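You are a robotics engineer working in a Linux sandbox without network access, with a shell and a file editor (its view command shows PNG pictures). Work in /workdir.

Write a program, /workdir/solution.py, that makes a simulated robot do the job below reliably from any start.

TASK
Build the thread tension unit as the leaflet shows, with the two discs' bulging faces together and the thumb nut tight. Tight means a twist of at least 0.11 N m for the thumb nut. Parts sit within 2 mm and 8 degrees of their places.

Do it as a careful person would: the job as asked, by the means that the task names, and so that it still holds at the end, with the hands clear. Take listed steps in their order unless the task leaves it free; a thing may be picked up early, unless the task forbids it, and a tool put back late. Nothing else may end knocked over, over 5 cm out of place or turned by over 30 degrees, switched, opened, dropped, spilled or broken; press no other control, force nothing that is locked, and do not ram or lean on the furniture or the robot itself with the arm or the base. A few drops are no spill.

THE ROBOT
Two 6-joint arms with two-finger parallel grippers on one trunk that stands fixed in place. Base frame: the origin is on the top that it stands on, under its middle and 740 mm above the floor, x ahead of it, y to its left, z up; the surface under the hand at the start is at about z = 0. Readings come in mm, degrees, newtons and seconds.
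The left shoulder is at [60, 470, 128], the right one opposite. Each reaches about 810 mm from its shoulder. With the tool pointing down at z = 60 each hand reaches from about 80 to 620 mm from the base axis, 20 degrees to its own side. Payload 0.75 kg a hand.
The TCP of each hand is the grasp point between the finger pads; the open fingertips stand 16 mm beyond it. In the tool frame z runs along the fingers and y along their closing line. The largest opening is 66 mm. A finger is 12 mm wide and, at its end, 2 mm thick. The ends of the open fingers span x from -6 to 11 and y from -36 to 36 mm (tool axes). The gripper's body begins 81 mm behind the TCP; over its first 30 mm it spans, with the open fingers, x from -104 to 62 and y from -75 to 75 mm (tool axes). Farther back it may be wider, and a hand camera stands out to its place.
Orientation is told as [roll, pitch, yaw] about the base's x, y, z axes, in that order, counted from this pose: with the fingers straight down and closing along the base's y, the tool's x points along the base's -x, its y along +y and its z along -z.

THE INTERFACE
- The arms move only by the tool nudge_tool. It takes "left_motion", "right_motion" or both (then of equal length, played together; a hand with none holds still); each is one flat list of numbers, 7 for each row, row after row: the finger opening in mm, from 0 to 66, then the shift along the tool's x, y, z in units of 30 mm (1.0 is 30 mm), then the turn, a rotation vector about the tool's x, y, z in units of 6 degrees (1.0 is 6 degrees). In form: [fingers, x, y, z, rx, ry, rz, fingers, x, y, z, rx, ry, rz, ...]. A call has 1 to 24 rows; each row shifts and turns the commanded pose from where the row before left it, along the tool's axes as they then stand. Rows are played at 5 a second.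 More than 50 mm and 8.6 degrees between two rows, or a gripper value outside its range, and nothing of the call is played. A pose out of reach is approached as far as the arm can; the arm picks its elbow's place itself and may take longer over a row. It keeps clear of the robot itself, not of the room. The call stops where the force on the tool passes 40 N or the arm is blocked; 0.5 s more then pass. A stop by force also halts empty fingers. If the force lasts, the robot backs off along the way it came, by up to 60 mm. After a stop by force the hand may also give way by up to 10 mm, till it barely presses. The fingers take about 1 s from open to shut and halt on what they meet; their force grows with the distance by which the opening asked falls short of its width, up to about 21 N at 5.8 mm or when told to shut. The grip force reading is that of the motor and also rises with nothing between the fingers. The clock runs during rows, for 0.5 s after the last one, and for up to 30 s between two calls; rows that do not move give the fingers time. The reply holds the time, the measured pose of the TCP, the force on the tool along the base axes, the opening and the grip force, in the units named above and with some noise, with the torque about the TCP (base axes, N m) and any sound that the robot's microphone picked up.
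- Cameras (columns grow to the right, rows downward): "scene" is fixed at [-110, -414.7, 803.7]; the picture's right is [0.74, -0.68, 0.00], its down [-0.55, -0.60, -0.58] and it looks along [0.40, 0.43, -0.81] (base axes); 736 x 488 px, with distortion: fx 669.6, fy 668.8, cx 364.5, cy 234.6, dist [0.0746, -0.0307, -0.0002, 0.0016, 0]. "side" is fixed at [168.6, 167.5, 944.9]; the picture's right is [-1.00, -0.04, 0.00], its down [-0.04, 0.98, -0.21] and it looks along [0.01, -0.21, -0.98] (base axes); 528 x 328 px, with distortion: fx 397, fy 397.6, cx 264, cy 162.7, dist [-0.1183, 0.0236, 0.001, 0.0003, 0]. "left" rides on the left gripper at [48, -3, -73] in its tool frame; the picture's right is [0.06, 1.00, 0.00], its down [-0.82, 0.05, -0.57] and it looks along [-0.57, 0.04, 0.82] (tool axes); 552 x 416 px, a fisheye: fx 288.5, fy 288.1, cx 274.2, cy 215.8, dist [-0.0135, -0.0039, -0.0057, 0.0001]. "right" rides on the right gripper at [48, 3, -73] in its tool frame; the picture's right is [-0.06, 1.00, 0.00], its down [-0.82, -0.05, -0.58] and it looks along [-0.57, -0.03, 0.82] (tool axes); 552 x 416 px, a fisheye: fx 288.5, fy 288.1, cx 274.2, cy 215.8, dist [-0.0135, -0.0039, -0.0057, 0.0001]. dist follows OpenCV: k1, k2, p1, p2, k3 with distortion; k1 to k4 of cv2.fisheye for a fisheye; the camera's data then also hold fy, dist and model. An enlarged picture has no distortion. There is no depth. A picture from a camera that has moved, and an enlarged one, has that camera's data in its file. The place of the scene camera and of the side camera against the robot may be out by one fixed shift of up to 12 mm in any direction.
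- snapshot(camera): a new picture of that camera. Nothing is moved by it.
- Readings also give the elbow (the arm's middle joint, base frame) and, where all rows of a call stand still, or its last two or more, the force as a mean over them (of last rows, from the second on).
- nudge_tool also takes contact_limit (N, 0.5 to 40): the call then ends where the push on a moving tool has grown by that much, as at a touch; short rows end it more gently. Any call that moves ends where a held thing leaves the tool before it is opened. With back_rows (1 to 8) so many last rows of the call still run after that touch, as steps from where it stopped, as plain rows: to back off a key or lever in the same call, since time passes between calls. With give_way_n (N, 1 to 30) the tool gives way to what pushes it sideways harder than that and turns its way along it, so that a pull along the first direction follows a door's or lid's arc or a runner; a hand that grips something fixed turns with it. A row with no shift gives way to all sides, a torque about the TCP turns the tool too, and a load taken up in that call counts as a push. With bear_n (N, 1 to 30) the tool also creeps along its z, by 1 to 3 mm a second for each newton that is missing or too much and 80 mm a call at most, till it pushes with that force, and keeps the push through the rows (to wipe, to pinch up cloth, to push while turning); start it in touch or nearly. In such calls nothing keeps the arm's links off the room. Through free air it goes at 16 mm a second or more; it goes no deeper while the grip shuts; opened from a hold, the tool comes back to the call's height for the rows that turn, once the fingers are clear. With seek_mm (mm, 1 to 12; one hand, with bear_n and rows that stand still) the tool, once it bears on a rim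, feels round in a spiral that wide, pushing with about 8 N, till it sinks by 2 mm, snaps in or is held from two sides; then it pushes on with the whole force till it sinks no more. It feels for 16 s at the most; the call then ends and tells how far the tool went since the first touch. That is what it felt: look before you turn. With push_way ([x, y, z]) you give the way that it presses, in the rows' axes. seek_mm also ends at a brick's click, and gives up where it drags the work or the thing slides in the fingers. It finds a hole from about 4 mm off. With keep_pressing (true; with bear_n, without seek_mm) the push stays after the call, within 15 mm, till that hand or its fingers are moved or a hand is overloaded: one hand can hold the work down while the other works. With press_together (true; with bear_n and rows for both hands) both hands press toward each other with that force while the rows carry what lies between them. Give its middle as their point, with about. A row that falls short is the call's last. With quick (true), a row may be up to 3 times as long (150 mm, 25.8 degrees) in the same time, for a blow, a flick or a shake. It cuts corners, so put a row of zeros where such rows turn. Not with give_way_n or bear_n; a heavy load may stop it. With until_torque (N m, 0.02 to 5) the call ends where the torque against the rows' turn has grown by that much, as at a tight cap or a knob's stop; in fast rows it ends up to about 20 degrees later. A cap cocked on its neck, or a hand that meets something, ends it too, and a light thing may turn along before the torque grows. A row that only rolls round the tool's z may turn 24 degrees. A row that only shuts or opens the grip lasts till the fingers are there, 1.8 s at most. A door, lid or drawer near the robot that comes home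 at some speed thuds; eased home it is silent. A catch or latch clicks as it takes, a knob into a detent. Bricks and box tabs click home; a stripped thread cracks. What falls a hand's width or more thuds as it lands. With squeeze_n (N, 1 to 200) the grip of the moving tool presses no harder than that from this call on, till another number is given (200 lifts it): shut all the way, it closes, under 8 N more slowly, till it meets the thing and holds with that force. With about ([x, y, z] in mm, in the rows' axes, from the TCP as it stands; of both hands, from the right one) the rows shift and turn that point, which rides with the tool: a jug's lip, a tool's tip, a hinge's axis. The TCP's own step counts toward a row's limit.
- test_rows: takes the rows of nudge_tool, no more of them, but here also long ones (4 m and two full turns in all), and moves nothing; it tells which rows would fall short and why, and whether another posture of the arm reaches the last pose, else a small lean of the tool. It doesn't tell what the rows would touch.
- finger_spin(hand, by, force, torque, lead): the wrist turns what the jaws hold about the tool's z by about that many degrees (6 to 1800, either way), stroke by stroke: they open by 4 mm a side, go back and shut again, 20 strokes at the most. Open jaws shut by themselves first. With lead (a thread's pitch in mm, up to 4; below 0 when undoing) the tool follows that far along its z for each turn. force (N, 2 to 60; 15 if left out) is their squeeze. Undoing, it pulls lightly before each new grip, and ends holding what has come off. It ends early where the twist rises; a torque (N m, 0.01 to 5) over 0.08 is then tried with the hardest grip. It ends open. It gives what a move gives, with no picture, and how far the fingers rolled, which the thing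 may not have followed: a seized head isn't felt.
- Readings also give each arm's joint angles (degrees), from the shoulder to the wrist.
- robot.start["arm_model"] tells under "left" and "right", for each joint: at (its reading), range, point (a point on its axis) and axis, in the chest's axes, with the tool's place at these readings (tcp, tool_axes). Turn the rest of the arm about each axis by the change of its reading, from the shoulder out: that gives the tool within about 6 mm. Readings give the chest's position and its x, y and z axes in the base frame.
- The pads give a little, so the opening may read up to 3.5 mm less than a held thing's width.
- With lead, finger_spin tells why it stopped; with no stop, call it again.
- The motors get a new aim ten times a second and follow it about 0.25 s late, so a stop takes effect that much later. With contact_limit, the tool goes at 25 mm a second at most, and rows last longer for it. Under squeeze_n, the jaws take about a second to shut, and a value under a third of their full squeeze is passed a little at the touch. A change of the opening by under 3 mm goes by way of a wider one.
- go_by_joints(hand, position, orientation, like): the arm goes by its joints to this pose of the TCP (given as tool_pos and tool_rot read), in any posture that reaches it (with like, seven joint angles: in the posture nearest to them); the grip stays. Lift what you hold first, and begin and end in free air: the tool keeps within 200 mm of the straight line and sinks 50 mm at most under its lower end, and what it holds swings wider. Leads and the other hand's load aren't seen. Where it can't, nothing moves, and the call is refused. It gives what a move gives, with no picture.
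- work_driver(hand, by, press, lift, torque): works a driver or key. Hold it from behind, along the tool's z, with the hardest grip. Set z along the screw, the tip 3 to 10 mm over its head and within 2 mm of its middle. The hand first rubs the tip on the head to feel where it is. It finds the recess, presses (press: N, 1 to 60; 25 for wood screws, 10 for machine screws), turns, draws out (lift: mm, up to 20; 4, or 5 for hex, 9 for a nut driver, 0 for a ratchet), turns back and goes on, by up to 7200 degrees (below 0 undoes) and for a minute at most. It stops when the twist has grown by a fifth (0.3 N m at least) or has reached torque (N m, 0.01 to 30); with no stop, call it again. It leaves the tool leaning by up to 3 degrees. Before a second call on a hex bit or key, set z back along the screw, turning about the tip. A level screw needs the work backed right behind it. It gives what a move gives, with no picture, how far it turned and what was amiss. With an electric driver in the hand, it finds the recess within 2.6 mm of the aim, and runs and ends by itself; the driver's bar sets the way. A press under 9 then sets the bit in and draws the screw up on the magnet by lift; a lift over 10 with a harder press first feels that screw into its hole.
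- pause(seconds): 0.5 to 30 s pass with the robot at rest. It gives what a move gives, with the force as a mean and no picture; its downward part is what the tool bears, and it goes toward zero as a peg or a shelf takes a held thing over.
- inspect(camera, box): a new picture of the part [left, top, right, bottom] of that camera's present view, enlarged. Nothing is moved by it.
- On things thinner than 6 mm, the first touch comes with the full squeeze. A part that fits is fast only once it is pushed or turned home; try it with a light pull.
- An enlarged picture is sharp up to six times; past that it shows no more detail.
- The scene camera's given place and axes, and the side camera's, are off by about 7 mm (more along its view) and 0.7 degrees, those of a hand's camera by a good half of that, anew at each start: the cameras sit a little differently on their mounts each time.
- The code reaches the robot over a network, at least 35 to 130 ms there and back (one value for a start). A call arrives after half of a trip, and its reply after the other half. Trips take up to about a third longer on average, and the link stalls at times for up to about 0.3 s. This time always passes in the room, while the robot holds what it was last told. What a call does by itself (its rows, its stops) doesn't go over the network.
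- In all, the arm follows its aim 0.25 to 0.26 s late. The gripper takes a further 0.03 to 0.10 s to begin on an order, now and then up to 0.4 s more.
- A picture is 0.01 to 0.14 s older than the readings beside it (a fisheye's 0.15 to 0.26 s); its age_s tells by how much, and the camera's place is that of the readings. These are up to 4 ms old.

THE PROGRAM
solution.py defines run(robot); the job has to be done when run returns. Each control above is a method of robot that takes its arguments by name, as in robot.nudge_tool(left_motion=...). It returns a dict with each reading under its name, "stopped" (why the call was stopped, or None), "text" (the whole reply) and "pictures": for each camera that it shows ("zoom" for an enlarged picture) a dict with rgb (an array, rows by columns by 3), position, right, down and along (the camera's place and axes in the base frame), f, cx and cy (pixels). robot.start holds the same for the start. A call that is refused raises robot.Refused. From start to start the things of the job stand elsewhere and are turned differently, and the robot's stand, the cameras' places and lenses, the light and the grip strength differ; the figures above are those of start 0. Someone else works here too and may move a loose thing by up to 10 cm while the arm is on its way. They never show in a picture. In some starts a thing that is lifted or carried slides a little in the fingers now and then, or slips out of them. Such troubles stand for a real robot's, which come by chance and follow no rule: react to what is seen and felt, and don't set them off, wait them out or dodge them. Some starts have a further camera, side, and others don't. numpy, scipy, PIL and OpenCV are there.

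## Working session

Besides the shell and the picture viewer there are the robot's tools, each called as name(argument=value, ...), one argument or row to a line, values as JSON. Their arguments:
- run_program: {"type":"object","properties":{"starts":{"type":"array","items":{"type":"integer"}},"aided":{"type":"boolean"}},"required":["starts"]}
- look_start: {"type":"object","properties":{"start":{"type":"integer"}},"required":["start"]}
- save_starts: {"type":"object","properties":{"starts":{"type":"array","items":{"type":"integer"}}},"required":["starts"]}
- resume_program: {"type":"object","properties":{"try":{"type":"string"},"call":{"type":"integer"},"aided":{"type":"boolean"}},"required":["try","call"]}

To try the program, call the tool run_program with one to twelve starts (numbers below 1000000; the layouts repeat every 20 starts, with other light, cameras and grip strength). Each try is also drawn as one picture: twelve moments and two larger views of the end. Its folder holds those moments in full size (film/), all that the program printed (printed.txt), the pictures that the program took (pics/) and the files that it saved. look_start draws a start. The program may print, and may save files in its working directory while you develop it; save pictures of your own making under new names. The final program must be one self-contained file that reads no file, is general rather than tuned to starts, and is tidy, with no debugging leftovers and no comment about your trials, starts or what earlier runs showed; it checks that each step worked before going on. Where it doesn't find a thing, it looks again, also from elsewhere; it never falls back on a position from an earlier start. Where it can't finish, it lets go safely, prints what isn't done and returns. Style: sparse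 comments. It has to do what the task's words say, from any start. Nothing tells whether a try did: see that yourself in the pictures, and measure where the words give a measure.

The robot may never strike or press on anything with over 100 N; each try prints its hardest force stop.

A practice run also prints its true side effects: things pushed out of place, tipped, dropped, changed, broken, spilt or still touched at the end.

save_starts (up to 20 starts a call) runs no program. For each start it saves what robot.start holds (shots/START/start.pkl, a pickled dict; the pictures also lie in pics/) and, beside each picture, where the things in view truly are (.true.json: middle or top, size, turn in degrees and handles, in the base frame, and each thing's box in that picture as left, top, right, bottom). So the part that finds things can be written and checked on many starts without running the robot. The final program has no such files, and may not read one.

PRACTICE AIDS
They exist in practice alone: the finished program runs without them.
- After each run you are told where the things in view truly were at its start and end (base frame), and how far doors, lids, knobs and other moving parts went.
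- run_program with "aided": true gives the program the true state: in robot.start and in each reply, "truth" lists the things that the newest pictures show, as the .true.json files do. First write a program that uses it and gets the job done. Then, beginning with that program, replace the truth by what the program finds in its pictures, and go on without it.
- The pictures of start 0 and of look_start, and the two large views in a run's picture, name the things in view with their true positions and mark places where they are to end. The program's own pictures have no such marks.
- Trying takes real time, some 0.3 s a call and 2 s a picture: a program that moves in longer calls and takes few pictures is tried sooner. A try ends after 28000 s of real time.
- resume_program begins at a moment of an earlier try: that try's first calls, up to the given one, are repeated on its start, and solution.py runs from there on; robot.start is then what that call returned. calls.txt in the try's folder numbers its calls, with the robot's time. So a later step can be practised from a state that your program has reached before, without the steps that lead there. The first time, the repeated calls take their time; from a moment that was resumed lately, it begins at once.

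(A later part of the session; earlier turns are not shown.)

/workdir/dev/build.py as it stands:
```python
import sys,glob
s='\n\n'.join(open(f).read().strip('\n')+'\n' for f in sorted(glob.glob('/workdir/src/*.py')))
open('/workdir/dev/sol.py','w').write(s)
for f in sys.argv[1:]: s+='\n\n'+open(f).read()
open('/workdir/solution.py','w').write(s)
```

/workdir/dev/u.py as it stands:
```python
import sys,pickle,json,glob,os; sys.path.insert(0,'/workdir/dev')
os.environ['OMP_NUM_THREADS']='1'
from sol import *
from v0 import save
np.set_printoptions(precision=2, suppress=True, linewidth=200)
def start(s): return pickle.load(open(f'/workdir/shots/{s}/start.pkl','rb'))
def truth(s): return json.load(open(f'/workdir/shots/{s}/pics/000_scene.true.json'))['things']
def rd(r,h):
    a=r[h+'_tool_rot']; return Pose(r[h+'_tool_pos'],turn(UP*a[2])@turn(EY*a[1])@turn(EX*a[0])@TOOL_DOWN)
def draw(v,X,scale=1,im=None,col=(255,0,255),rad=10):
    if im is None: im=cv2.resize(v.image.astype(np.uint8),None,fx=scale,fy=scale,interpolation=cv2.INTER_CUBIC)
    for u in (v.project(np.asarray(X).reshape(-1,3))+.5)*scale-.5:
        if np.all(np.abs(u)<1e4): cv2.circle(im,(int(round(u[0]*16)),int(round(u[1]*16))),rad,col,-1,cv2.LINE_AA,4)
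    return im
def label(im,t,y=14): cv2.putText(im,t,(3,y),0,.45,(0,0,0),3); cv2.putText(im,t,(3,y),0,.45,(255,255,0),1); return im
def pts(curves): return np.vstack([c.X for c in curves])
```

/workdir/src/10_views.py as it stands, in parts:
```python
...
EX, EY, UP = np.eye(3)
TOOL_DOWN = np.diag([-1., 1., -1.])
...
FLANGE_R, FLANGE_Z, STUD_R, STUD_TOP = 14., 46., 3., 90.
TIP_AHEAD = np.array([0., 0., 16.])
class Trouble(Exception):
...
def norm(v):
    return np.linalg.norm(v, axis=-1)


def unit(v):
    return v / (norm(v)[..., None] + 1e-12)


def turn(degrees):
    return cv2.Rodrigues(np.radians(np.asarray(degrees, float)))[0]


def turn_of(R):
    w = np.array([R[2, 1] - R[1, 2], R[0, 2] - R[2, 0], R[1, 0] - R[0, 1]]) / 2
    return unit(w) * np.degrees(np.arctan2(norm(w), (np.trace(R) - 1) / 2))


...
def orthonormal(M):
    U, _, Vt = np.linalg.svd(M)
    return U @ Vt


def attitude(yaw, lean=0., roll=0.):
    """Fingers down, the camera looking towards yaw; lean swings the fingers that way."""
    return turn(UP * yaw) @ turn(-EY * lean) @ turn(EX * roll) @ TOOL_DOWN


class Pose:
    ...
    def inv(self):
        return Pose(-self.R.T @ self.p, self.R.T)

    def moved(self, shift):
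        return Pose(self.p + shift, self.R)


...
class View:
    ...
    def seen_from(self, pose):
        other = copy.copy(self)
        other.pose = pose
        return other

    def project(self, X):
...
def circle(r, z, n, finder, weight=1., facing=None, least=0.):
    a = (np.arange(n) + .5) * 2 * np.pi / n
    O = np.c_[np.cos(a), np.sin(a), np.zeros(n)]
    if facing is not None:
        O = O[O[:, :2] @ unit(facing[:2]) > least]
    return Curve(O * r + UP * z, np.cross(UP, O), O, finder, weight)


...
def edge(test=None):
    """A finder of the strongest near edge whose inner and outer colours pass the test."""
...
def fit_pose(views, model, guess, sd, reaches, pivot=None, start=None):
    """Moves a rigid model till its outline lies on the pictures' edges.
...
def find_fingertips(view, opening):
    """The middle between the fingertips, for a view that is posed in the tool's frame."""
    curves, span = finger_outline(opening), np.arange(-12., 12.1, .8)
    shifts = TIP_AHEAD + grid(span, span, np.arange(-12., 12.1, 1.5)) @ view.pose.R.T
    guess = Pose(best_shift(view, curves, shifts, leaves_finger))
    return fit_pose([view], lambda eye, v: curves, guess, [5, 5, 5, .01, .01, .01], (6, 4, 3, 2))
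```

View /workdir/start0/pics/000_scene.png

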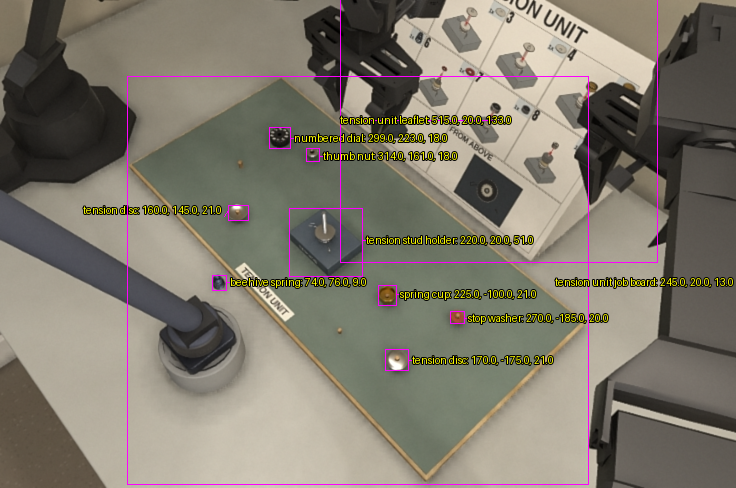

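```bash
cd /workdir; ls runs/003_start3/pics | head -60; ls v | tail -40; python3 - <<'E'
import pickle,json
s=pickle.load(open('shots/0/start.pkl','rb'))
print(s.keys()); print(s['arm_model']['left'])
for t in json.load(open('shots/0/pics/000_scene.true.json'))['things']: print(t)
E
```

```text
000_left.json
000_left.png
000_right.json
000_right.png
000_scene.json
000_scene.png
000_side.json
000_side.png
048_right.json
048_right.png
049_zoom.json
049_zoom.png
051_right.json
051_right.png
053_right.json
053_right.png
054_zoom.json
054_zoom.png
055_zoom.json
055_zoom.png
058_right.json
058_right.png
059_zoom.json
059_zoom.png
061_right.json
061_right.png
062_zoom.json
062_zoom.png
064_right.json
064_right.png
065_zoom.json
065_zoom.png
068_right.json
068_right.png
069_zoom.json
069_zoom.png
a.png
poses.pkl
scene0.png
scene12.png
scene16.png
scene4.png
scene8.png
z0.png
z1.png
dict_keys(['stopped', 'text', 't', 'left_tool_pos', 'left_tool_rot', 'left_wrist_force', 'left_torque', 'left_opening', 'left_grip_force', 'left_joint angles', 'left_elbow', 'right_tool_pos', 'right_tool_rot', 'right_wrist_force', 'right_torque', 'right_opening', 'right_grip_force', 'right_joint angles', 'right_elbow', 'chest position', 'chest axes', 'pictures', 'arm_model'])
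{'at': [62.94, 33.03, 0.0, 41.6, 0.05, 106.34, 62.52], 'range': [[-175.0, 175.0], [-104.0, 70.0], [0.0, 0.0], [2.0, 178.0], [-175.0, 175.0], [-105.0, 126.0], [-175.0, 175.0]], 'point': [[60.0, 470.0, -48.0], [60.0, 470.0, 0.0], [60.0, 470.0, 0.0], [157.1, 279.9, 219.1], [244.8, 108.2, 272.1], [288.7, 22.3, 298.6], [287.8, 23.8, 193.9]], 'axis': [[0.0, 0.0, -1.0], [0.8906, 0.4548, 0.0], [0.0, 0.0, 0.0], [0.8906, 0.4548, 0.0], [-0.4386, 0.8587, -0.2651], [0.8907, 0.4547, -0.0008], [0.0084, -0.0147, 0.9999]], 'slides': [False, False, False, False, False, False, False], 'tcp': [287.1, 25.2, 98.9], 'tool_axes': [[-0.9999, 0.0067, 0.0077], [0.0068, 0.9999, 0.0147], [-0.0076, 0.0147, -0.9999]]}
{'name': 'tension disc', 'centre': [170.0, -175.0, 21.0], 'size': [28.0, 28.0, 3.0], 'yaw': -90.0, 'tilt': 0, 'foot_top_z': [19.0, 22.0], 'box': [385, 349, 408, 370]}
{'name': 'tension disc', 'centre': [160.0, 145.0, 21.0], 'size': [28.0, 28.0, 3.0], 'yaw': -90.0, 'tilt': 180, 'foot_top_z': [19.0, 22.0], 'box': [228, 205, 248, 220]}
{'name': 'spring cup', 'centre': [225.0, -100.0, 21.0], 'size': [24.0, 24.0, 9.0], 'yaw': -90.0, 'tilt': 0, 'foot_top_z': [16.0, 25.0], 'box': [378, 285, 396, 305]}
{'name': 'beehive spring', 'centre': [74.0, 76.0, 9.0], 'size': [17.0, 17.0, 18.0], 'yaw': -148.0, 'tilt': 0, 'foot_top_z': [0.0, 18.0], 'box': [212, 275, 226, 290]}
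{'name': 'stop washer', 'centre': [270.0, -185.0, 20.0], 'size': [18.0, 18.0, 2.0], 'yaw': -90.0, 'tilt': 0, 'foot_top_z': [19.0, 21.0], 'box': [450, 311, 464, 323]}
{'name': 'numbered dial', 'centre': [299.0, 223.0, 18.0], 'size': [32.0, 32.0, 14.0], 'yaw': 26.0, 'tilt': 0, 'foot_top_z': [11.0, 25.0], 'box': [269, 127, 290, 148]}
{'name': 'thumb nut', 'centre': [314.0, 161.0, 18.0], 'size': [18.0, 18.0, 13.0], 'yaw': 36.0, 'tilt': 0, 'foot_top_z': [11.0, 24.0], 'box': [306, 148, 319, 161]}
{'name': 'tension stud holder', 'centre': [220.0, 20.0, 51.0], 'size': [84.0, 64.0, 79.0], 'yaw': -90.0, 'tilt': 0, 'foot_top_z': [11.0, 90.0], 'box': [289, 208, 362, 276]}
{'name': 'tension unit job board', 'centre': [245.0, 20.0, 13.0], 'size': [640.0, 300.0, 26.0], 'yaw': -90.0, 'tilt': 0, 'foot_top_z': [0.0, 26.0], 'box': [127, 76, 588, 484]}
{'name': 'tension unit leaflet', 'centre': [515.0, 20.0, 133.0], 'size': [420.0, 193.0, 265.0], 'yaw': -90.0, 'tilt': 0, 'foot_top_z': [0.0, 265.0], 'box': [340, -24, 657, 262]}
```

```bash
cd /workdir; python3 dev/mont.py v/a.png 4 400 runs/003_start3/pics/*_zoom.png runs/003_start3/pics/058_right.png; cat dev/mont.py
```

```text
import sys
from PIL import Image, ImageDraw
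def mont(fs,out,cols=3,w=None):
    ims=[Image.open(f).convert('RGB') for f in fs]
    if w: ims=[im.resize((w,int(im.height*w/im.width)),Image.LANCZOS) for im in ims]
    cw=max(i.width for i in ims); ch=max(i.height for i in ims); rows=(len(ims)+cols-1)//cols
    W=Image.new('RGB',(cw*cols,ch*rows))
    for i,im in enumerate(ims):
        W.paste(im,((i%cols)*cw,(i//cols)*ch)); ImageDraw.Draw(W).text(((i%cols)*cw+3,(i//cols)*ch+3),fs[i].split('/')[-1],fill=(255,255,0))
    W.save(out)
if __name__=='__main__':
    mont(sys.argv[4:],sys.argv[1],int(sys.argv[2]),int(sys.argv[3]))
```

View /workdir/v/a.png

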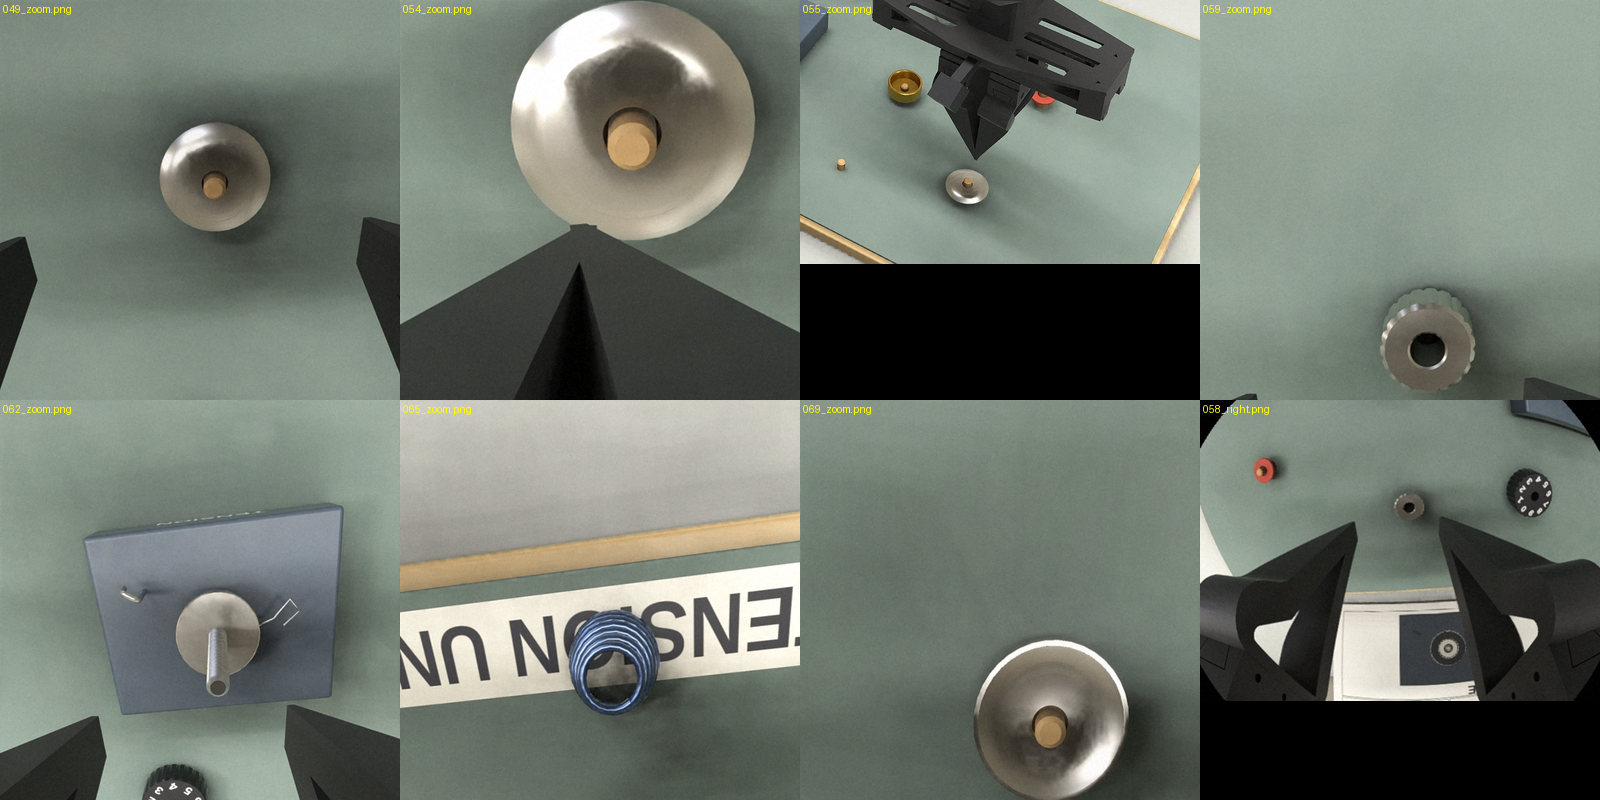

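```bash
cd /workdir; cat > src/20_arm.py <<'E'
# ---------------------------------------------------------------- arms

JOINTS = [0, 1, 3, 4, 5, 6]
SHOULDER = np.eye(6)[1]
# A joint with friction comes to rest short of its aim, by a like amount if it always comes the same way.
RUN_UP = np.array([1., -2.4, -1.2, 1.2, 1.2, 0.])
FRICTION = np.array([.17, .7, .3, .2, .2, .2])


class Kinematics:
    def __init__(self, start, side):
        model = start["arm_model"][side]
        chest = Pose(start["chest position"], orthonormal(np.array(start["chest axes"], float).T))
        self.at, self.limits = np.array(model["at"])[JOINTS], np.array(model["range"])[JOINTS]
        self.points = chest @ np.array(model["point"])[JOINTS]
        self.axes = unit(np.array(model["axis"])[JOINTS]) @ chest.R.T
        self.tool = chest @ Pose(model["tcp"], orthonormal(np.array(model["tool_axes"]).T))
        self.shoulder = self.points[1]
        self.hand_length = norm(self.tool.p - self.points[4])
        self.reach = norm(self.points[2] - self.shoulder) + norm(self.points[4] - self.points[2])

    def chain(self, q):
        link, axes, points = Pose(), [], []
        for axis, point, angle in zip(self.axes, self.points, q - self.at):
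            axes.append(link.R @ axis)
            points.append(link @ point)
            R = turn(axis * angle)
            link = link @ Pose(point - R @ point, R)
        tool, axes = link @ self.tool, np.array(axes)
        return tool, np.vstack([np.radians(np.cross(axes, tool.p - np.array(points))).T, axes.T])

    def forward(self, q):
        return self.chain(q)[0]

    def spare_reach(self, pose):
        return self.reach - norm(pose.p - pose.R[:, 2] * self.hand_length - self.shoulder)

    def solve(self, pose):
        """The joint angles of a pose, with the elbow up."""
        if self.spare_reach(pose) < 1:
            raise Trouble("a pose is out of reach")
        out = pose.p - self.shoulder
        waist = np.arctan2(out[1], out[0])
        roll = wrapped(np.degrees(np.arctan2(-pose.R[1, 0], -pose.R[0, 0]) - waist))
        q = np.array([-np.degrees(waist), 20., 70., 0., 85., roll])
        for _ in range(30):
            tool, J = self.chain(q)
            step = np.linalg.solve(J, np.r_[pose.p - tool.p, turn_of(pose.R @ tool.R.T)])
            q = q + step / max(1, np.abs(step).max() / 20)
            if np.abs(step).max() < 1e-3:
                return q
        raise Trouble("a pose is out of reach")


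def wrapped(degrees):
    return (degrees + 180) % 360 - 180


def between(a, b, step=35., step_turn=7.):
    w = turn_of(b.R @ a.R.T)
    n = int(max(norm(b.p - a.p) / step, norm(w) / step_turn)) + 1
    return [Pose(a.p + (b.p - a.p) * k / n, turn(w * k / n) @ a.R) for k in range(1, n + 1)]


class Arm:
    """One arm. Its poses are those of the tool as its camera sees it, in the board frame."""

    def __init__(self, robot, side, board):
        self.robot, self.side, self.board = robot, side, board
        self.kinematics = Kinematics(robot.start, side)
        self.take(robot.start)
        self.aim, self.opening_aim = self.read, float(np.clip(self.opening, 0, 66))
        self.camera = self.read.inv() @ View(robot.start["pictures"][side]).pose
        self.shift, self.twist, self.lag = np.zeros(3), np.eye(3), np.zeros(6)
        self.doubt = np.array([9., 9., 9., 2.5, 2.5, 2.5])
        self.tips = None

    def take(self, reply):
        roll, pitch, yaw = reply[self.side + "_tool_rot"]
        self.read = Pose(reply[self.side + "_tool_pos"], turn(UP * yaw) @ turn(EY * pitch) @ turn(EX * roll) @ TOOL_DOWN)
        self.q = np.array(reply[self.side + "_joint angles"])[JOINTS]
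        self.opening, self.reply = reply[self.side + "_opening"], reply

    @property
    def pose(self):
        told = self.board.inv() @ self.read
        return Pose(told.p + self.shift, self.twist @ told.R)

    def correct(self, pose):
        told = self.board.inv() @ self.read
        self.shift, self.twist = pose.p - told.p, pose.R @ told.R.T

    def as_read(self, pose):
        return self.board @ Pose(pose.p - self.shift, self.twist.T @ pose.R)

    def joints_for(self, pose):
        return self.kinematics.solve(self.as_read(pose))

    def play(self, aims, opening=None, rest=1, **options):
        """Leads the commanded pose through the aims (base frame)."""
        if opening is not None:
            self.opening_aim = float(np.clip(opening, 0, 66))
        path = [self.aim]
        for aim in aims:
            path += between(path[-1], aim)
        path += [path[-1]] * rest
        while len(path) > 1:
            rows = []
            for a, b in zip(path, path[1:25]):
                step = a.inv() @ b
                rows += [self.opening_aim, *(step.p / 30), *(turn_of(step.R) / 6)]
            path = path[len(rows) // 7:]
            self.take(self.robot.nudge_tool(**{self.side + "_motion": [float(x) for x in rows]}, **options))
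            self.aim = path[0]
            if self.reply["stopped"]:
                self.aim = self.read
                return False
        return True

    def set_fingers(self, opening):
        self.play([], opening, rest=3)

    def move(self, *poses, opening=None):
        if not self.play([self.kinematics.forward(self.joints_for(p) + self.lag) for p in poses], opening):
            raise Trouble("the %s arm was stopped: %s" % (self.side, self.reply["stopped"]))

    def land(self, pose, opening=None, learn=1., via=()):
        """Comes down on a pose from some 25 mm above it; gives the miss."""
        q = self.joints_for(pose)
        aims = [self.joints_for(p) + self.lag for p in via] + [q + self.lag + RUN_UP * k for k in (1, 1, .5, .2, .05, 0)]
        if not self.play([self.kinematics.forward(a) for a in aims], opening):
            raise Trouble("the %s arm was stopped: %s" % (self.side, self.reply["stopped"]))
        self.lag = self.lag + learn * np.clip(q - self.q, -2.5, 2.5)
        return self.pose.p - pose.p

    def slide_joints(self, q, rows, **options):
        """Goes straight on from where it is, taking up each joint's friction first."""
        way = np.clip((q - self.q) / .2, -1, 1)
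        lag = self.lag + FRICTION * (way + np.sign(RUN_UP))
        aims = [self.kinematics.forward(self.q + (q - self.q) * k / rows + lag) for k in range(rows + 1)]
        return self.play(aims, **options)

    def slide(self, pose, step=5., **options):
        return self.slide_joints(self.joints_for(pose), int(norm(pose.p - self.pose.p) / step) + 1, **options)

    def dip(self, depth):
        """Lowers the tool by the shoulder alone, so that no other joint slips."""
        rate = -self.kinematics.chain(self.q)[1][2, 1]
        return self.slide_joints(self.q + SHOULDER * depth / rate, int(abs(depth) / 1.5) + 1)

    def picture(self, around=None, radius=None):
        """A picture of the hand's camera; an enlarged one of what lies within radius of a point, if given."""
        eye = self.pose @ self.camera
        if around is None:
            return View(self.robot.snapshot(camera=self.side)["pictures"][self.side]).seen_from(eye)
        wide = View(self.robot.start["pictures"][self.side]).seen_from(eye)
        return View(self.robot.inspect(camera=self.side, box=box_around(wide, around, radius))["pictures"]["zoom"]).seen_from(eye)


def box_around(view, point, radius):
    half = min(view.f[0] * radius / norm(point - view.pose.p), view.size.min() / 2 - 1)
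    middle = np.clip(view.project(point), half, view.size - 1 - half)
    return [int(round(x)) for x in (*(middle - half), *(middle + half))]
E
cat > dev/t11.py <<'E'
from u import *
s=start(0)
for side in ('left','right'):
    K=Kinematics(s,side); r=rd(s,side); q=K.solve(r); print(q,np.array(s[side+'_joint angles'])[JOINTS],K.reach,K.hand_length)
    for yaw in (-150,-60,0,60,150):
        for lean in (0,15,40):
            try: print(side,yaw,lean,K.solve(Pose([300,20,100],attitude(yaw,lean))))
            except Trouble as e: print(side,yaw,lean,e)
import inspect
print(sorted(glob.glob('/workdir/runs/005_start3/*')))
E
python3 dev/build.py; python3 dev/t11.py; cat runs/003_start3/calls.txt | tail -25 | cut -c1-220
```

```text
[ 62.94  32.92  41.81   0.03 106.18  62.5 ] [ 62.9  33.   41.6   0.  106.3  62.5] 605.8884316374108 199.7274643107452
left -150 0 [ 61.92  33.07  65.98  -0.04  80.95 -88.11]
left -150 15 [ 56.12  33.53  66.51  15.1   81.31 -96.4 ]
left -150 40 [  47.68   37.87   66.65   38.95   86.58 -108.71]
left -60 0 [61.92 33.09 65.95  0.01 81.01  1.87]
left -60 15 [62.13 22.9  84.22 -0.64 57.94  2.36]
left -60 40 [ 62.56  12.78 108.19  -5.01  19.17   6.66]
left 0 0 [61.91 33.08 65.97  0.05 80.97 61.86]
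left 0 15 [ 67.28  28.62  74.86 -14.56  71.21  71.3 ]
left 0 40 [ 76.06  26.52  86.41 -43.98  63.83  95.07]
left 60 0 [ 61.91  33.07  65.99   0.04  80.92 121.86]
left 60 15 [ 66.58  40.46  54.27 -11.99  94.23 126.59]
left 60 40 [ 72.6   59.61  25.67 -32.99 119.75 122.28]
left 150 0 [  61.92   33.06   66.     -0.02   80.9  -148.12]
left 150 15 [  59.09   45.06   45.87    7.38  102.11 -150.23]
left 150 40 a pose is out of reach
[ 31.72  -2.81  82.56  -0.01 101.02  31.58] [ 31.7  -2.9  82.6   0.  101.   31.5] 605.8276030476159 199.8159403050718
right -150 0 [ 63.91  42.24  49.75  -0.03  87.98 213.87]
right -150 15 a pose is out of reach
right -150 40 a pose is out of reach
right -60 0 [ 63.9   42.26  49.71   0.03  88.01 123.86]
right -60 15 [ 68.17  54.41  28.18 -12.22 106.43 125.59]
right -60 40 a pose is out of reach
right 0 0 [63.9  42.29 49.66  0.04 88.08 63.86]
right 0 15 [ 68.97  36.87  60.68 -14.3   77.37  71.45]
right 0 40 [ 77.16  33.89  73.74 -42.33  68.4   91.93]
right 60 0 [63.91 42.3  49.65 -0.   88.11  3.87]
right 60 15 [64.32 29.95 72.63 -1.26 62.51  4.71]
right 60 40 [65.11 18.67 99.2  -8.6  22.53 11.83]
right 150 0 [ 63.92  42.26  49.71  -0.05  88.04 273.88]
right 150 15 [ 58.48  42.03  51.42  14.96  87.06 267.61]
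right 150 40 [ 50.5   45.3   53.07  39.29  89.62 257.33]
['/workdir/runs/005_start3/calls.txt', '/workdir/runs/005_start3/film', '/workdir/runs/005_start3/film.png', '/workdir/runs/005_start3/log.pkl', '/workdir/runs/005_start3/pics', '/workdir/runs/005_start3/printed.txt', '/workdir/runs/005_start3/solution.py']
36 35.4 s nudge_tool
37 36.3 s nudge_tool
38 37.2 s nudge_tool
39 38.2 s nudge_tool
40 39.7 s nudge_tool
41 39.8 s snapshot
42 39.8 s inspect
43 42.2 s nudge_tool
44 42.2 s snapshot
45 44.5 s nudge_tool
46 44.6 s snapshot
47 44.6 s inspect
48 44.7 s inspect
49 46.8 s nudge_tool
50 46.8 s snapshot
51 46.9 s inspect
52 49.0 s nudge_tool
53 49.1 s snapshot
54 49.1 s inspect
55 50.9 s nudge_tool
56 50.9 s snapshot
57 51.0 s inspect
58 52.5 s nudge_tool
59 52.5 s snapshot
60 52.6 s inspect
```

```bash
cd /workdir; python3 - <<'E'
s=open('src/20_arm.py').read()
a=s.index("        out = pose.p - self.shoulder\n"); b=s.index("        for _ in range(30):")
s=s[:a]+'''        bearing, sense = heading(pose.p - self.shoulder), np.sign(self.axes[0, 2])
        q = np.array([sense * bearing, 20., 70., 0., 85., sense * wrapped(bearing - heading(-pose.R[:, 0]))])
'''+s[b:]
s=s.replace('''            if np.abs(step).max() < 1e-3:
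                return q
        raise''','''            if np.abs(step).max() < 1e-3:
                if np.all((q > self.limits[:, 0] + 3) & (q < self.limits[:, 1] - 3)):
                    return q
                break
        raise''')
s=s.replace('''def between(a''','''def heading(v):
    return np.degrees(np.arctan2(v[1], v[0]))


def between(a''')
open('src/20_arm.py','w').write(s)
E
cat > dev/x1.py <<'E'
import pickle
np.set_printoptions(precision=2, suppress=True, linewidth=200)
LOG=[]
def shot(A,tag,around=None,radius=None,**kw):
    v=A.picture(around,radius); w=copy.copy(v); w.image=v.image.astype(np.uint8)
    LOG.append(dict(tag=tag,side=A.side,view=w.__dict__,pose=(A.pose.p,A.pose.R),read=(A.read.p,A.read.R),op=A.opening,tips=A.tips,**kw)); return v
def sight(A,views,reaches,sd):
    f=fit_pose(views,board_outline,Pose(),sd,reaches,pivot=A.pose.p); old=A.pose
    A.correct(f.pose.inv()@A.pose)
    print('  sight',A.side,'share %.2f n %d'%(f.share,f.count),'d',A.pose.p-old.p,turn_of(A.pose.R@old.R.T),'sd',f.sd); return f
# r, height, tips above bottom, circles
SPEC={'disc1':(14,3,-3.3,[(14,0,1),(14,.8,-1)]),'disc2':(14,3,-1.2,[(14,2.2,1),(14,3,-1)]),'cup':(12,9,3,[(12,0,1),(12,9,-1)]),
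 'spring':(8.5,18,4,[(8.5,.6,1),(6,17.5,-1)]),'washer':(9,2,-2.5,[(9,0,1),(9,2,-1)]),'dial':(16,14,5,[(16,0,1),(15.7,14,-1)]),'nut':(9,13,4,[(9,0,1),(8.3,13,0),(3.2,13,0)])}
def not_finger(view,inner,outer): return outer.max(-1)>60
def model_of(name):
    def model(eye,view):
        return [circle(r,z,72,edge(not_finger),facing=None if s==0 else s*eye,least=.3) for r,z,s in SPEC[name][3]]
    return model
def fitpart(v,name,guess,sd=2.5,reaches=(40,25,14,8,4,3)):
    f=fit_pose([v],model_of(name),guess,[sd]*3+[.5]*3,reaches); print('  part',name,'share %.2f'%f.share,'d',f.pose.p-guess.p,turn_of(f.pose.R),f.sd[:3]); return f.pose
def run(robot):
    try: trial(robot)
    finally: pickle.dump(LOG,open('log.pkl','wb'))
def trial(robot):
    T=robot.start['truth']; g=lambda n,k=0:[t for t in T if t['name']==n][k]
    h=np.array(g('tension stud holder')['centre']); board=Pose([h[0],h[1],0])
    P={'disc1':np.array([-50,-195,19.]),'disc2':np.array([-60,125,19.]),'cup':np.array([5,-120,16.]),'washer':np.array([50,-205,19.])}
    for k,n in (('spring','beehive spring'),('dial','numbered dial'),('nut','thumb nut')):
        P[k]=np.r_[np.array(g(n)['centre'][:2])-h[:2],g(n)['foot_top_z'][0]]
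    arms={s:Arm(robot,s,board) for s in ('left','right')}
    sg={'left':1,'right':-1}
    def park(A): 
        A.move(Pose([A.pose.p[0],A.pose.p[1],max(A.pose.p[2],170)],A.pose.R),Pose([250-h[0],sg[A.side]*330-h[1],220],attitude(-40*sg[A.side])))
    for A in arms.values(): park(A)
    for A in arms.values():
        A.move(Pose([-20,70*sg[A.side],150],attitude(-60*sg[A.side])),opening=45)
        A.set_fingers(45)
        v=shot(A,'calib'); sight(A,[v],(60,40,25,12,6,4,2),A.doubt)
        A.move(Pose([-40,170*sg[A.side],110],attitude(-60*sg[A.side])))
        v=shot(A,'tips',A.pose@TIP_AHEAD,42); f=find_fingertips(v.seen_from(A.camera),A.opening); A.tips=f.pose.p; print('tips',A.tips,f.share)
        park(A)
    seat={'disc1':46+4.5,'disc2':50.5,'cup':52.5,'spring':58,'washer':72.5,'dial':75,'nut':None}
    for name in SPEC:
        r,H,tz,_=SPEC[name]; p=P[name]; A=arms['left' if p[1]>-60 else 'right']
        bearing=lambda x: heading(board@x-A.kinematics.shoulder)
        def at(tip,R): return Pose(tip-R@A.tips,R)
        print(name,A.side,'t',A.reply['t'])
        R=attitude(bearing(p)); op=2*r+20
        hover=at(p+UP*(H+10),R)
        print(' land',A.land(hover,op,via=[Pose([hover.p[0],hover.p[1],160],R)]),A.lag)
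        sight(A,[shot(A,'hoverwide',name=name)],(20,12,6,4,2),[3,3,3,.6,.6,.6])
        v=shot(A,'hover',p+UP*H/2,op/2+12,name=name,part=p); f=find_fingertips(v.seen_from(A.camera),A.opening); print('  tips',f.pose.p,f.share)
        pp=fitpart(v,name,Pose(p))
        for k in range(3):
            e=A.land(at(pp.p+UP*tz,R),learn=.7); print(' land',e)
            if abs(e[2])<.8 and norm(e[:2])<1.2: break
        v=shot(A,'around',p+UP*H/2,op/2+8,name=name,part=pp.p); pp=fitpart(v,name,pp,1.5,(20,14,8,4,3)); held=A.pose.inv()@pp
        print('  part in tool',held.p-A.tips)
        p0=A.pose.p; A.play([],0,rest=6); print(' shut',A.opening,A.reply[A.side+'_grip_force'],A.pose.p-p0)
        shot(A,'shut',p+UP*H/2,r+10,name=name,part=pp.p)
        tgt=A.pose.moved(UP*22); A.slide(tgt); print(' lift',A.pose.p-tgt.p,A.opening)
        v=shot(A,'lifted',A.pose@held.p+UP*H/2,r+10,name=name,part=A.pose@held.p); held=A.pose.inv()@fitpart(v,name,A.pose@held,1.5,(20,14,8,4,3))
        R=attitude(bearing(np.zeros(3)))
        def over(z): return Pose(UP*z-R@held.p,R)
        print(' land',A.land(over(STUD_TOP+12),via=[Pose([A.pose.p[0],A.pose.p[1],150],A.pose.R),over(135)]),A.lag,A.opening)
        sight(A,[shot(A,'highwide',name=name)],(20,12,6,4,2),[3,3,3,.6,.6,.6])
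        for k in range(4):
            e=A.land(over(STUD_TOP+2.5),learn=.7); print(' land',e)
            vs=[shot(A,'studwide',name=name),shot(A,'stud',UP*65,50,name=name,part=A.pose@held.p)]
            held=A.pose.inv()@fitpart(vs[1],name,A.pose@held,1.,(14,8,4,3))
            sight(A,vs,(10,6,4,2),[1.5,1.5,1.5,.4,.4,.4])
            e=A.pose@held.p; print(' part at',e)
            if norm(e[:2])<.5: break
        if name=='nut':
            A.dip(e[2]-STUD_TOP+5); print(' dip',A.pose@held.p,A.reply[A.side+'_wrist_force'])
            shot(A,'dipped',UP*80,35,name=name,part=A.pose@held.p)
            r=robot.finger_spin(hand=A.side,by=1800,torque=.15,lead=1.); A.take(r); A.aim=A.read; print(r['text'])
            shot(A,'spun',UP*80,35,name=name)
        else:
            A.dip(e[2]-STUD_TOP+6); print(' dip',A.pose@held.p,A.reply[A.side+'_wrist_force'],A.opening)
            v=shot(A,'dipped',UP*65,50,name=name,part=A.pose@held.p); fitpart(v,name,A.pose@held,1.5,(20,14,8,4,3))
            ok=A.slide(over(seat[name])); print(' down',ok,A.pose@held.p,A.reply[A.side+'_wrist_force'],A.opening)
            v=shot(A,'down',UP*seat[name],40,name=name,part=A.pose@held.p); fitpart(v,name,A.pose@held,1.5,(20,14,8,4,3))
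            A.set_fingers(2*r+12)
        A.slide(A.pose.moved(UP*(105-(A.pose@A.tips)[2])),step=12)
        shot(A,'placed',UP*65,40,name=name)
        park(A)
        robot.inspect(camera='scene',box=box_around(View(robot.start['pictures']['scene']),board@(UP*60),55))
E
python3 dev/build.py dev/x1.py; python3 dev/t11.py | tail -8
```

```text
right 0 40 [ 77.16  33.89  73.74 -42.33  68.4   91.93]
right 60 0 [63.91 42.3  49.65 -0.   88.11  3.87]
right 60 15 [64.32 29.95 72.63 -1.26 62.51  4.71]
right 60 40 [65.11 18.67 99.2  -8.6  22.53 11.83]
right 150 0 [ 63.92  42.26  49.71  -0.05  88.04 -86.12]
right 150 15 [ 58.48  42.03  51.42  14.96  87.06 -92.39]
right 150 40 [  50.5    45.3    53.07   39.29   89.62 -102.67]
['/workdir/runs/005_start3/calls.txt', '/workdir/runs/005_start3/film', '/workdir/runs/005_start3/film.png', '/workdir/runs/005_start3/log.pkl', '/workdir/runs/005_start3/pics', '/workdir/runs/005_start3/printed.txt', '/workdir/runs/005_start3/solution.py']
```

run_program(
  starts=[0],
  aided=true,
)

```text
start 0: the program crashed; ended at 344 s after 222 calls; force stops 0; side effects: none; picture: runs/009_start0/film.png
truly, at the start (base frame, mm): tension disc middle [170.0, -175.0, 21.0], turned -90.0 degrees; tension disc middle [160.0, 145.0, 21.0], turned -90.0 degrees; spring cup middle [225.0, -100.0, 21.0], turned -90.0 degrees; beehive spring middle [74.0, 76.0, 9.0], turned -148.0 degrees; stop washer middle [270.0, -185.0, 20.0], turned -90.0 degrees; numbered dial middle [299.0, 223.0, 18.0], turned 26.0 degrees; thumb nut middle [314.0, 161.0, 18.0], turned 36.0 degrees; tension stud holder middle [220.0, 20.0, 51.0], turned -90.0 degrees; tension unit job board middle [245.0, 20.0, 13.0], turned -90.0 degrees; tension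 unit leaflet middle [515.0, 20.0, 133.0], turned -90.0 degrees
truly, at the end (base frame, mm): tension disc middle [252.0, 340.0, 47.0], turned 85.0 degrees; tension disc middle [252.0, 340.0, 50.0], turned 114.0 degrees; spring cup middle [251.0, 340.0, 56.0], turned 120.0 degrees; beehive spring middle [251.0, 341.0, 63.0], turned 19.0 degrees; stop washer middle [252.0, 341.0, 73.0], turned -146.0 degrees; numbered dial middle [234.0, 148.0, 18.0], turned 51.0 degrees; thumb nut middle [252.0, 343.0, 92.0], turned -63.0 degrees; tension stud holder middle [252.0, 341.0, 51.0], turned 81.0 degrees; tension unit job board middle [245.0, 20.0, 13.0], turned -90.0 degrees; tension unit leaflet middle [515.0, 20.0, 133.0], turned -90.0 degrees
0.23 -0.41 -0.26] [ 0.09 -0.08  0.05] sd [0.17 0.13 0.18 0.08 0.11 0.08]
 part at [-0.76  0.11 91.74]
 land [-0.1   0.15  0.53]
  part nut share 0.53 d [ 0.02 -0.09 -0.11] [  0.12  -0.1  -19.87] [0.12 0.19 0.3 ]
  sight left share 0.52 n 190 d [0.13 0.18 0.08] [ 0.05  0.06 -0.01] sd [0.17 0.14 0.18 0.08 0.1  0.08]
 part at [ 0.05  0.35 93.02]
 dip [-0.02  0.36 87.46] [-0.7, 0.4, 3.9]
t: 335.2
left_tool_pos: [224.2, 23.8, 103.4]
left_tool_rot: [-3.6, -1.5, 141.4]
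left_wrist_force: [2.5, -4.3, 2.0]
left_mean force: [1.92, -4.94, 2.32]
left_torque: [0.11, 0.06, -0.01]
left_opening: 65.5
left_grip_force: 0.0
left_joint angles: [70.7, 27.9, 0.0, 74.1, -2.3, 81.1, -147.5]
left_elbow: [124.2, 288.0, 365.0]
right_tool_pos: [245.7, -334.1, 227.8]
right_tool_rot: [1.5, 0.3, 42.4]
right_wrist_force: [0.0, -0.2, 0.2]
right_mean force: [0.04, 0.14, -0.13]
right_torque: [-0.01, 0.0, -0.03]
right_opening: 30.0
right_grip_force: 0.1
right_joint angles: [35.0, -24.1, 0.0, 113.8, 1.4, 90.8, -7.5]
right_elbow: [4.1, -509.1, 425.9]
chest position: [0.0, -0.1, 128.0]
chest axes: [[1.0, 0.0, 0.0], [0.0, 1.0, 0.0], [0.0, 0.0, 1.0]]
fingers rolled: 250.0
strokes: 5
Traceback (most recent call last):
  File "solution.py", line 531, in run
    try: trial(robot)
         ~~~~~^^^^^^^
  File "solution.py", line 596, in trial
    park(A)
    ~~~~^^^
  File "solution.py", line 542, in park
    A.move(Pose([A.pose.p[0],A.pose.p[1],max(A.pose.p[2],170)],A.pose.R),Pose([250-h[0],sg[A.side]*330-h[1],220],attitude(-40*sg[A.side])))
    ~~~~~~^^^^^^^^^^^^^^^^^^^^^^^^^^^^^^^^^^^^^^^^^^^^^^^^^^^^^^^^^^^^^^^^^^^^^^^^^^^^^^^^^^^^^^^^^^^^^^^^^^^^^^^^^^^^^^^^^^^^^^^^^^^^^^^^^
  File "solution.py", line 469, in move
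    raise Trouble("the %s arm was stopped: %s" % (self.side, self.reply["stopped"]))
<run_path>.Trouble: the left arm was stopped: stopped in row 4 (left hand): the held thing left the tool; the commanded pose is now the measured one

During handling of the above exception, another exception occurred:

Traceback (most recent call last):
  File "solution.py", line 532, in run
    finally: pickle.dump(LOG,open('log.pkl','wb'))
             ~~~~~~~~~~~^^^^^^^^^^^^^^^^^^^^^^^^^^
_pickle.PicklingError: Can't pickle <class '<run_path>.Pose'>: import of module '<run_path>' failed
```

```bash
cd /workdir; grep -v "^left_\|^right_\|^chest" runs/009_start0/printed.txt | cut -c1-170 | grep -v "  sight" | head -170
```

```text
tips [ 3.84  1.01 18.  ] 0.7840909090909091
tips [6.91 1.73 7.06] 0.9545454545454546
disc1 right t 21.8
 land [1.01 0.72 3.35] [-0.12  0.49  0.18  0.53 -0.23 -0.13]
  tips [6.85 1.73 7.28] 0.9746835443037974
  part disc1 share 1.00 d [0.06 1.56 0.05] [-0.27  0.08  0.  ] [0.05 0.1  0.27]
 land [ 0.45  0.44 -0.28]
  part disc1 share 0.98 d [-0.12  0.24 -0.03] [-0.59  0.19 -0.  ] [0.05 0.11 0.22]
  part in tool [ 0.41  0.42 -3.59]
 shut 26.5 20.9 [-0.1 -0.5 -1.3]
 lift [-0.6 -1.2  0.2] 26.5
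  part disc1 share 0.90 d [0.72 0.34 1.35] [-1.03  0.43 -0.01] [0.05 0.1  0.2 ]
 land [-0.67 -0.15 -2.6 ] [-0.05  0.23  0.03  0.38 -0.05  0.13] 26.5
 land [-2.19  1.55  0.24]
  part disc1 share 0.90 d [ 0.02 -0.01 -0.01] [-1.07  0.3   2.79] [0.08 0.15 0.29]
 part at [-1.87  0.71 92.63]
 land [ 0.22  0.12 -1.38]
  part disc1 share 0.88 d [-0.01 -0.03  0.03] [-1.11  0.2   2.6 ] [0.08 0.15 0.29]
 part at [ 0.33  0.26 91.08]
 dip [-0.49  0.24 84.37] [-2.9, -7.8, -0.9] 26.5
  part disc1 share 0.90 d [-0.02 -0.1   0.16] [-1.79  0.63  2.55] [0.08 0.15 0.3 ]
 down True [ 0.03  0.56 52.99] [0.2, 2.1, 4.1] 26.5
  part disc1 share 0.69 d [-0.05 -0.12  0.23] [-1.04  0.36  2.66] [0.07 0.15 0.31]
disc2 left t 13.2
 land [ 0.09 -2.2   4.1 ] [-0.16  0.58  0.11  0.07  0.11 -0.1 ]
  tips [ 3.75  1.05 18.27] 0.8395061728395061
  part disc2 share 0.83 d [0.13 0.47 0.25] [0.12 0.09 0.  ] [0.06 0.12 0.27]
 land [ 0.54 -1.16  0.91]
 land [-0.76  0.34  1.21]
 land [-0.26 -0.46 -0.69]
  part disc2 share 0.47 d [ 0.03 -0.96 -1.3 ] [ 0.27  0.01 -0.  ] [0.09 0.14 0.33]
  part in tool [-0.57  0.07 -0.59]
 shut 26.5 21.2 [ 0.9  0.8 -1.5]
 lift [-0.8  1.1 -0.4] 26.5
  part disc2 share 0.60 d [ 0.39 -0.41  0.31] [0.67 0.18 0.09] [0.08 0.14 0.29]
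 land [ 0.06  1.19 -0.45] [-0.19  0.92 -0.24 -0.12  0.4   0.15] 26.5
 land [-0.65  0.38 -1.28]
  part disc2 share 0.69 d [-0.18  0.33  0.3 ] [0.35 0.23 2.56] [0.09 0.16 0.35]
 part at [-1.29  0.39 91.23]
 land [ 0.61  0.05 -0.68]
  part disc2 share 0.71 d [-0.01  0.08  0.1 ] [0.1  0.27 2.57] [0.09 0.16 0.33]
 part at [ 0.61  0.43 92.04]
 land [0.6  0.85 0.14]
  part disc2 share 0.71 d [-0.01  0.01  0.05] [0.02 0.31 2.49] [0.09 0.16 0.33]
 part at [ 0.61  0.49 92.65]
 land [-1.07  0.27  0.15]
  part disc2 share 0.67 d [-0.    0.    0.02] [0.16 0.1  2.36] [0.1  0.16 0.34]
 part at [-1.14  0.35 92.71]
 dip [-1.39  1.28 88.26] [-2.9, 7.4, 6.5] 26.5
  part disc2 share 0.69 d [-0.05  0.03  0.12] [1.01 0.26 2.33] [0.09 0.16 0.35]
 down True [-0.38 -0.67 50.23] [0.9, -2.4, 3.7] 26.5
  part disc2 share 0.71 d [-0.29  0.33  1.  ] [0.38 0.47 2.54] [0.09 0.14 0.34]
cup right t 53.0
 land [ 0.95 -0.08  1.83] [-0.04  0.42  0.08  0.18  0.12  0.09]
  tips [6.76 1.71 7.47] 0.9868421052631579
  part cup share 0.88 d [ 0.14  1.62 -1.28] [-0.01  0.08  0.  ] [0.07 0.09 0.2 ]
 land [0.24 0.5  0.2 ]
  part cup share 0.97 d [-0.1   0.14  0.33] [-0.07  0.11  0.  ] [0.06 0.08 0.14]
  part in tool [0.47 0.16 2.87]
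 shut 23.0 20.7 [ 0.1 -0.3 -0.9]
 lift [-0.7 -1.3 -2.2] 23.0
  part cup share 0.84 d [0.2  0.04 0.97] [-0.74  0.44 -0.01] [0.04 0.07 0.12]
 land [-1.02  0.05 -2.08] [-0.31  0.31 -0.02  0.49  0.21  0.09] 23.0
 land [-0.19 -0.5  -0.58]
  part cup share 0.91 d [ 0.08  0.07 -0.3 ] [-0.29  0.47  5.98] [0.07 0.12 0.2 ]
 part at [-0.04 -0.7  91.51]
 land [ 0.62 -0.17  0.07]
  part cup share 0.91 d [-0.    0.02 -0.02] [0.06 0.44 5.95] [0.07 0.12 0.2 ]
 part at [ 0.63 -0.27 92.64]
 land [ 0.09  0.49 -1.26]
  part cup share 0.91 d [ 0.    0.01 -0.02] [-0.27  0.07  6.03] [0.06 0.12 0.2 ]
 part at [-0.01  0.64 91.23]
 land [-0.04 -0.56  0.55]
  part cup share 0.90 d [-0.01 -0.01  0.02] [-0.37  0.2   6.23] [0.06 0.12 0.2 ]
 part at [-0.02 -0.88 93.01]
 dip [-0.29 -0.03 83.14] [-2.1, -7.1, -0.1] 23.0
  part cup share 0.95 d [ 0.01 -0.03  0.01] [-1.29  0.66  6.15] [0.07 0.12 0.23]
 down True [-0.79  1.02 52.33] [0.8, 1.0, 4.6] 23.0
  part cup share 0.40 d [-0.95 -0.77 -0.03] [-0.35  0.48  6.07] [0.09 0.29 0.41]
spring left t 93.3
 land [ 1.35 -0.48  0.24] [-0.27  0.72  0.05  0.48  0.11 -0.46]
  tips [ 3.75  1.06 18.2 ] 0.8648648648648649
  part spring share 0.55 d [ 0.8  -0.25 -2.55] [-0.08 -0.06  0.  ] [0.1  0.2  0.63]
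 land [-2.49 -1.83  2.68]
 land [-2.69 -1.53  1.98]
 land [-2.39 -0.73  1.78]
  part spring share 0.36 d [ 0.07  0.16 -0.06] [-0.08 -0.11  0.  ] [0.1  0.36 0.61]
  part in tool [0.96 2.46 5.81]
 shut 15.6 21.0 [ 2.9  2.2 -3.4]
 lift [ 4.4  5.1 -6.2] 15.6
  part spring share 0.21 d [-0.06 -0.22 -0.08] [ 1.53 -0.27  0.77] [0.1  0.17 0.43]
 land [ 4.81  3.89 -5.25] [-0.17  0.85 -0.07 -0.07  0.27 -0.07] 15.2
 land [ 0.5   0.97 -1.04]
  part spring share 0.26 d [-0.21 -0.01  0.14] [ 0.37 -0.02 17.94] [0.14 0.28 0.58]
 part at [-0.49  0.82 91.35]
 land [-0.22  0.46 -0.45]
  part spring share 0.24 d [-0.04  0.31  0.16] [ 0.54  0.13 17.72] [0.14 0.26 0.6 ]
 part at [-0.13  0.5  92.13]
 land [ 0.2   0.34 -0.11]
  part spring share 0.31 d [ 0.11  0.27 -0.08] [ 0.4  -0.09 17.76] [0.13 0.25 0.6 ]
 part at [ 0.27  0.71 92.35]
 land [-0.06  0.41 -0.18]
  part spring share 0.34 d [ 0.2   0.19 -0.04] [ 0.35  0.14 17.73] [0.12 0.21 0.53]
 part at [ 0.16  0.57 92.3 ]
 dip [-0.13  2.07 83.13] [-1.9, 5.5, -0.7] 15.2
  part spring share 0.34 d [ 0.02  1.15 -0.36] [ 1.6   0.4  17.83] [0.16 0.27 0.75]
 down True [ 1.65  0.53 59.72] [0.0, -1.4, 6.0] 15.2
  part spring share 0.18 d [-0.4   0.12 -0.45] [ 0.42  0.11 18.06] [0.23 0.4  0.78]
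washer right t 129.5
 land [0.78 1.31 1.22] [-0.04  0.19  0.3   0.25  0.01 -0.04]
  tips [6.74 1.71 7.52] 0.9625
  part washer share 1.00 d [-0.16  2.   -1.18] [-0.16  0.02  0.  ] [0.07 0.1  0.26]
 land [-0.25  1.2   0.92]
 land [-0.45 -0.3  -0.18]
  part washer share 0.97 d [ 0.19 -0.04 -0.05] [-0.3  -0.03  0.  ] [0.09 0.1  0.24]
  part in tool [-0.57 -0.39 -2.66]
 shut 16.8 21.1 [ 0.  -0.9 -1.5]
 lift [-0.5 -1.2 -0.5] 16.8
  part washer share 0.88 d [0.16 0.68 1.8 ] [-1.36 -0.22  0.09] [0.07 0.08 0.18]
 land [ 0.18 -1.09 -3.6 ] [-0.09 -0.01  0.16  0.28  0.04  0.02] 16.8
 land [-0.48  0.29  0.88]
  part washer share 0.76 d [ 0.02 -0.04 -0.05] [-0.4  -0.25 18.38] [0.09 0.19 0.33]
 part at [-0.41 -0.25 93.17]
 dip [-0.22 -0.28 84.35] [-3.4, -8.9, -0.8] 16.8
  part washer share 0.62 d [ 0.03  0.05 -0.11] [-1.32 -0.03 18.19] [0.12 0.24 0.42]
 down True [-0.16  0.41 72.99] [3.1, 9.0, 2.1] 16.8
  part washer share 0.66 d [-0.03 -0.03  0.05] [-0.86 -0.43 18.7 ] [0.09 0.21 0.36]
dial left t 170.6
 land [-0.08 -0.6  -0.89] [ 0.12  0.73 -0.17 -0.67  0.56  0.4 ]
  tips [ 3.63  1.06 18.57] 0.8717948717948718
  part dial share 0.05 d [ 1.01 -0.75  0.39] [ 0.01 -0.    0.  ] [0.26 0.33 0.76]
 land [-0.72 -0.95  0.83]
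 land [ 0.08  0.25 -0.67]
  part dial share 0.07 d [ 0.14 -0.21 -0.55] [0.01 0.   0.  ] [0.49 0.24 0.71]
  part in tool [-0.34 -0.31  4.88]
 shut 0.0 16.5 [-0.5  0.9 -0.6]
 lift [-1.5  0.9  0.2] 0.0
  part dial share 0.02 d [ 0.04 -0.03  0.04] [ 0.23  0.35 -0.01] [1.21 1.26 1.21]
 land [ 1.24  2.12 -0.12] [-0.13  0.79 -0.34  0.36  0.51 -0.25] 0.0
 land [-1.7  -0.68  0.97]
  part dial share 0.12 d [ 0.09 -0.16  0.18] [ -0.15   0.27 -24.59] [0.19 0.25 0.52]
 part at [-2.13 -0.74 93.24]
 land [0.26 0.11 0.65]
  part dial share 0.14 d [ 0.13  0.05 -0.12] [ -0.26   0.37 -24.51] [0.11 0.33 0.57]
 part at [-0.14 -0.21 93.22]
 dip [-0.56  0.75 85.89] [-2.8, 9.1, 3.9] 0.0
  part dial share 0.16 d [ 0.59  0.5  -0.17] [  0.74   0.86 -24.51] [0.2  0.35 1.32]
 down True [-0.38  0.54 85.73] [-0.3, -1.7, 12.1] 0.0
  part dial share 0.24 d [ 0.36  0.78 -0.22] [ -0.14  -0.02 -24.69] [0.11 0.16 0.45]
nut left t 234.1
 land [-0.33  0.15  0.12] [-0.05  0.72 -0.13 -0.43  0.25  0.18]
  tips [ 3.89  1.04 17.83] 0.8947368421052632
  part nut share 0.58 d [-0.03 -0.76  0.29] [0.07 0.14 0.  ] [0.11 0.15 0.26]
 land [ 0.62 -0.59 -0.03]
  part nut share 0.48 d [ 0.09 -0.15  0.56] [-0.    0.24  0.  ] [0.15 0.17 0.25]
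  part in tool [ 0.76 -0.18  3.4 ]
 shut 17.2 20.7 [-0.4  0.4 -0.5]
 lift [-1.1  1.2 -1.1] 17.2
  part nut share 0.40 d [ 0.58 -0.22  0.6 ] [0.31 0.22 0.19] [0.17 0.17 0.27]
 land [0.56 1.15 0.16] [-0.07  0.64 -0.01  0.04  0.09  0.  ] 16.8
 land [-0.69  0.25  0.52]
  part nut share 0.51 d [-0.06 -0.3  -0.46] [ -0.17  -0.06 -19.89] [0.13 0.2  0.33]
 part at [-1.23 -0.23 92.43]
 land [ 0.04  0.1  -1.05]
  part nut share 0.48 d [ 0.13 -0.07 -0.13] [ -0.07   0.11 -19.62] [0.14 0.2  0.31]
 part at [ 0.27  0.46 91.5 ]
 land [-0.57  0.43 -0.59]
  part nut share 0.51 d [0.01 0.03 0.08] [  0.02  -0.01 -19.92] [0.12 0.19 0.29]
 part at [-0.76  0.11 91.74]
 land [-0.1   0.15  0.53]
```

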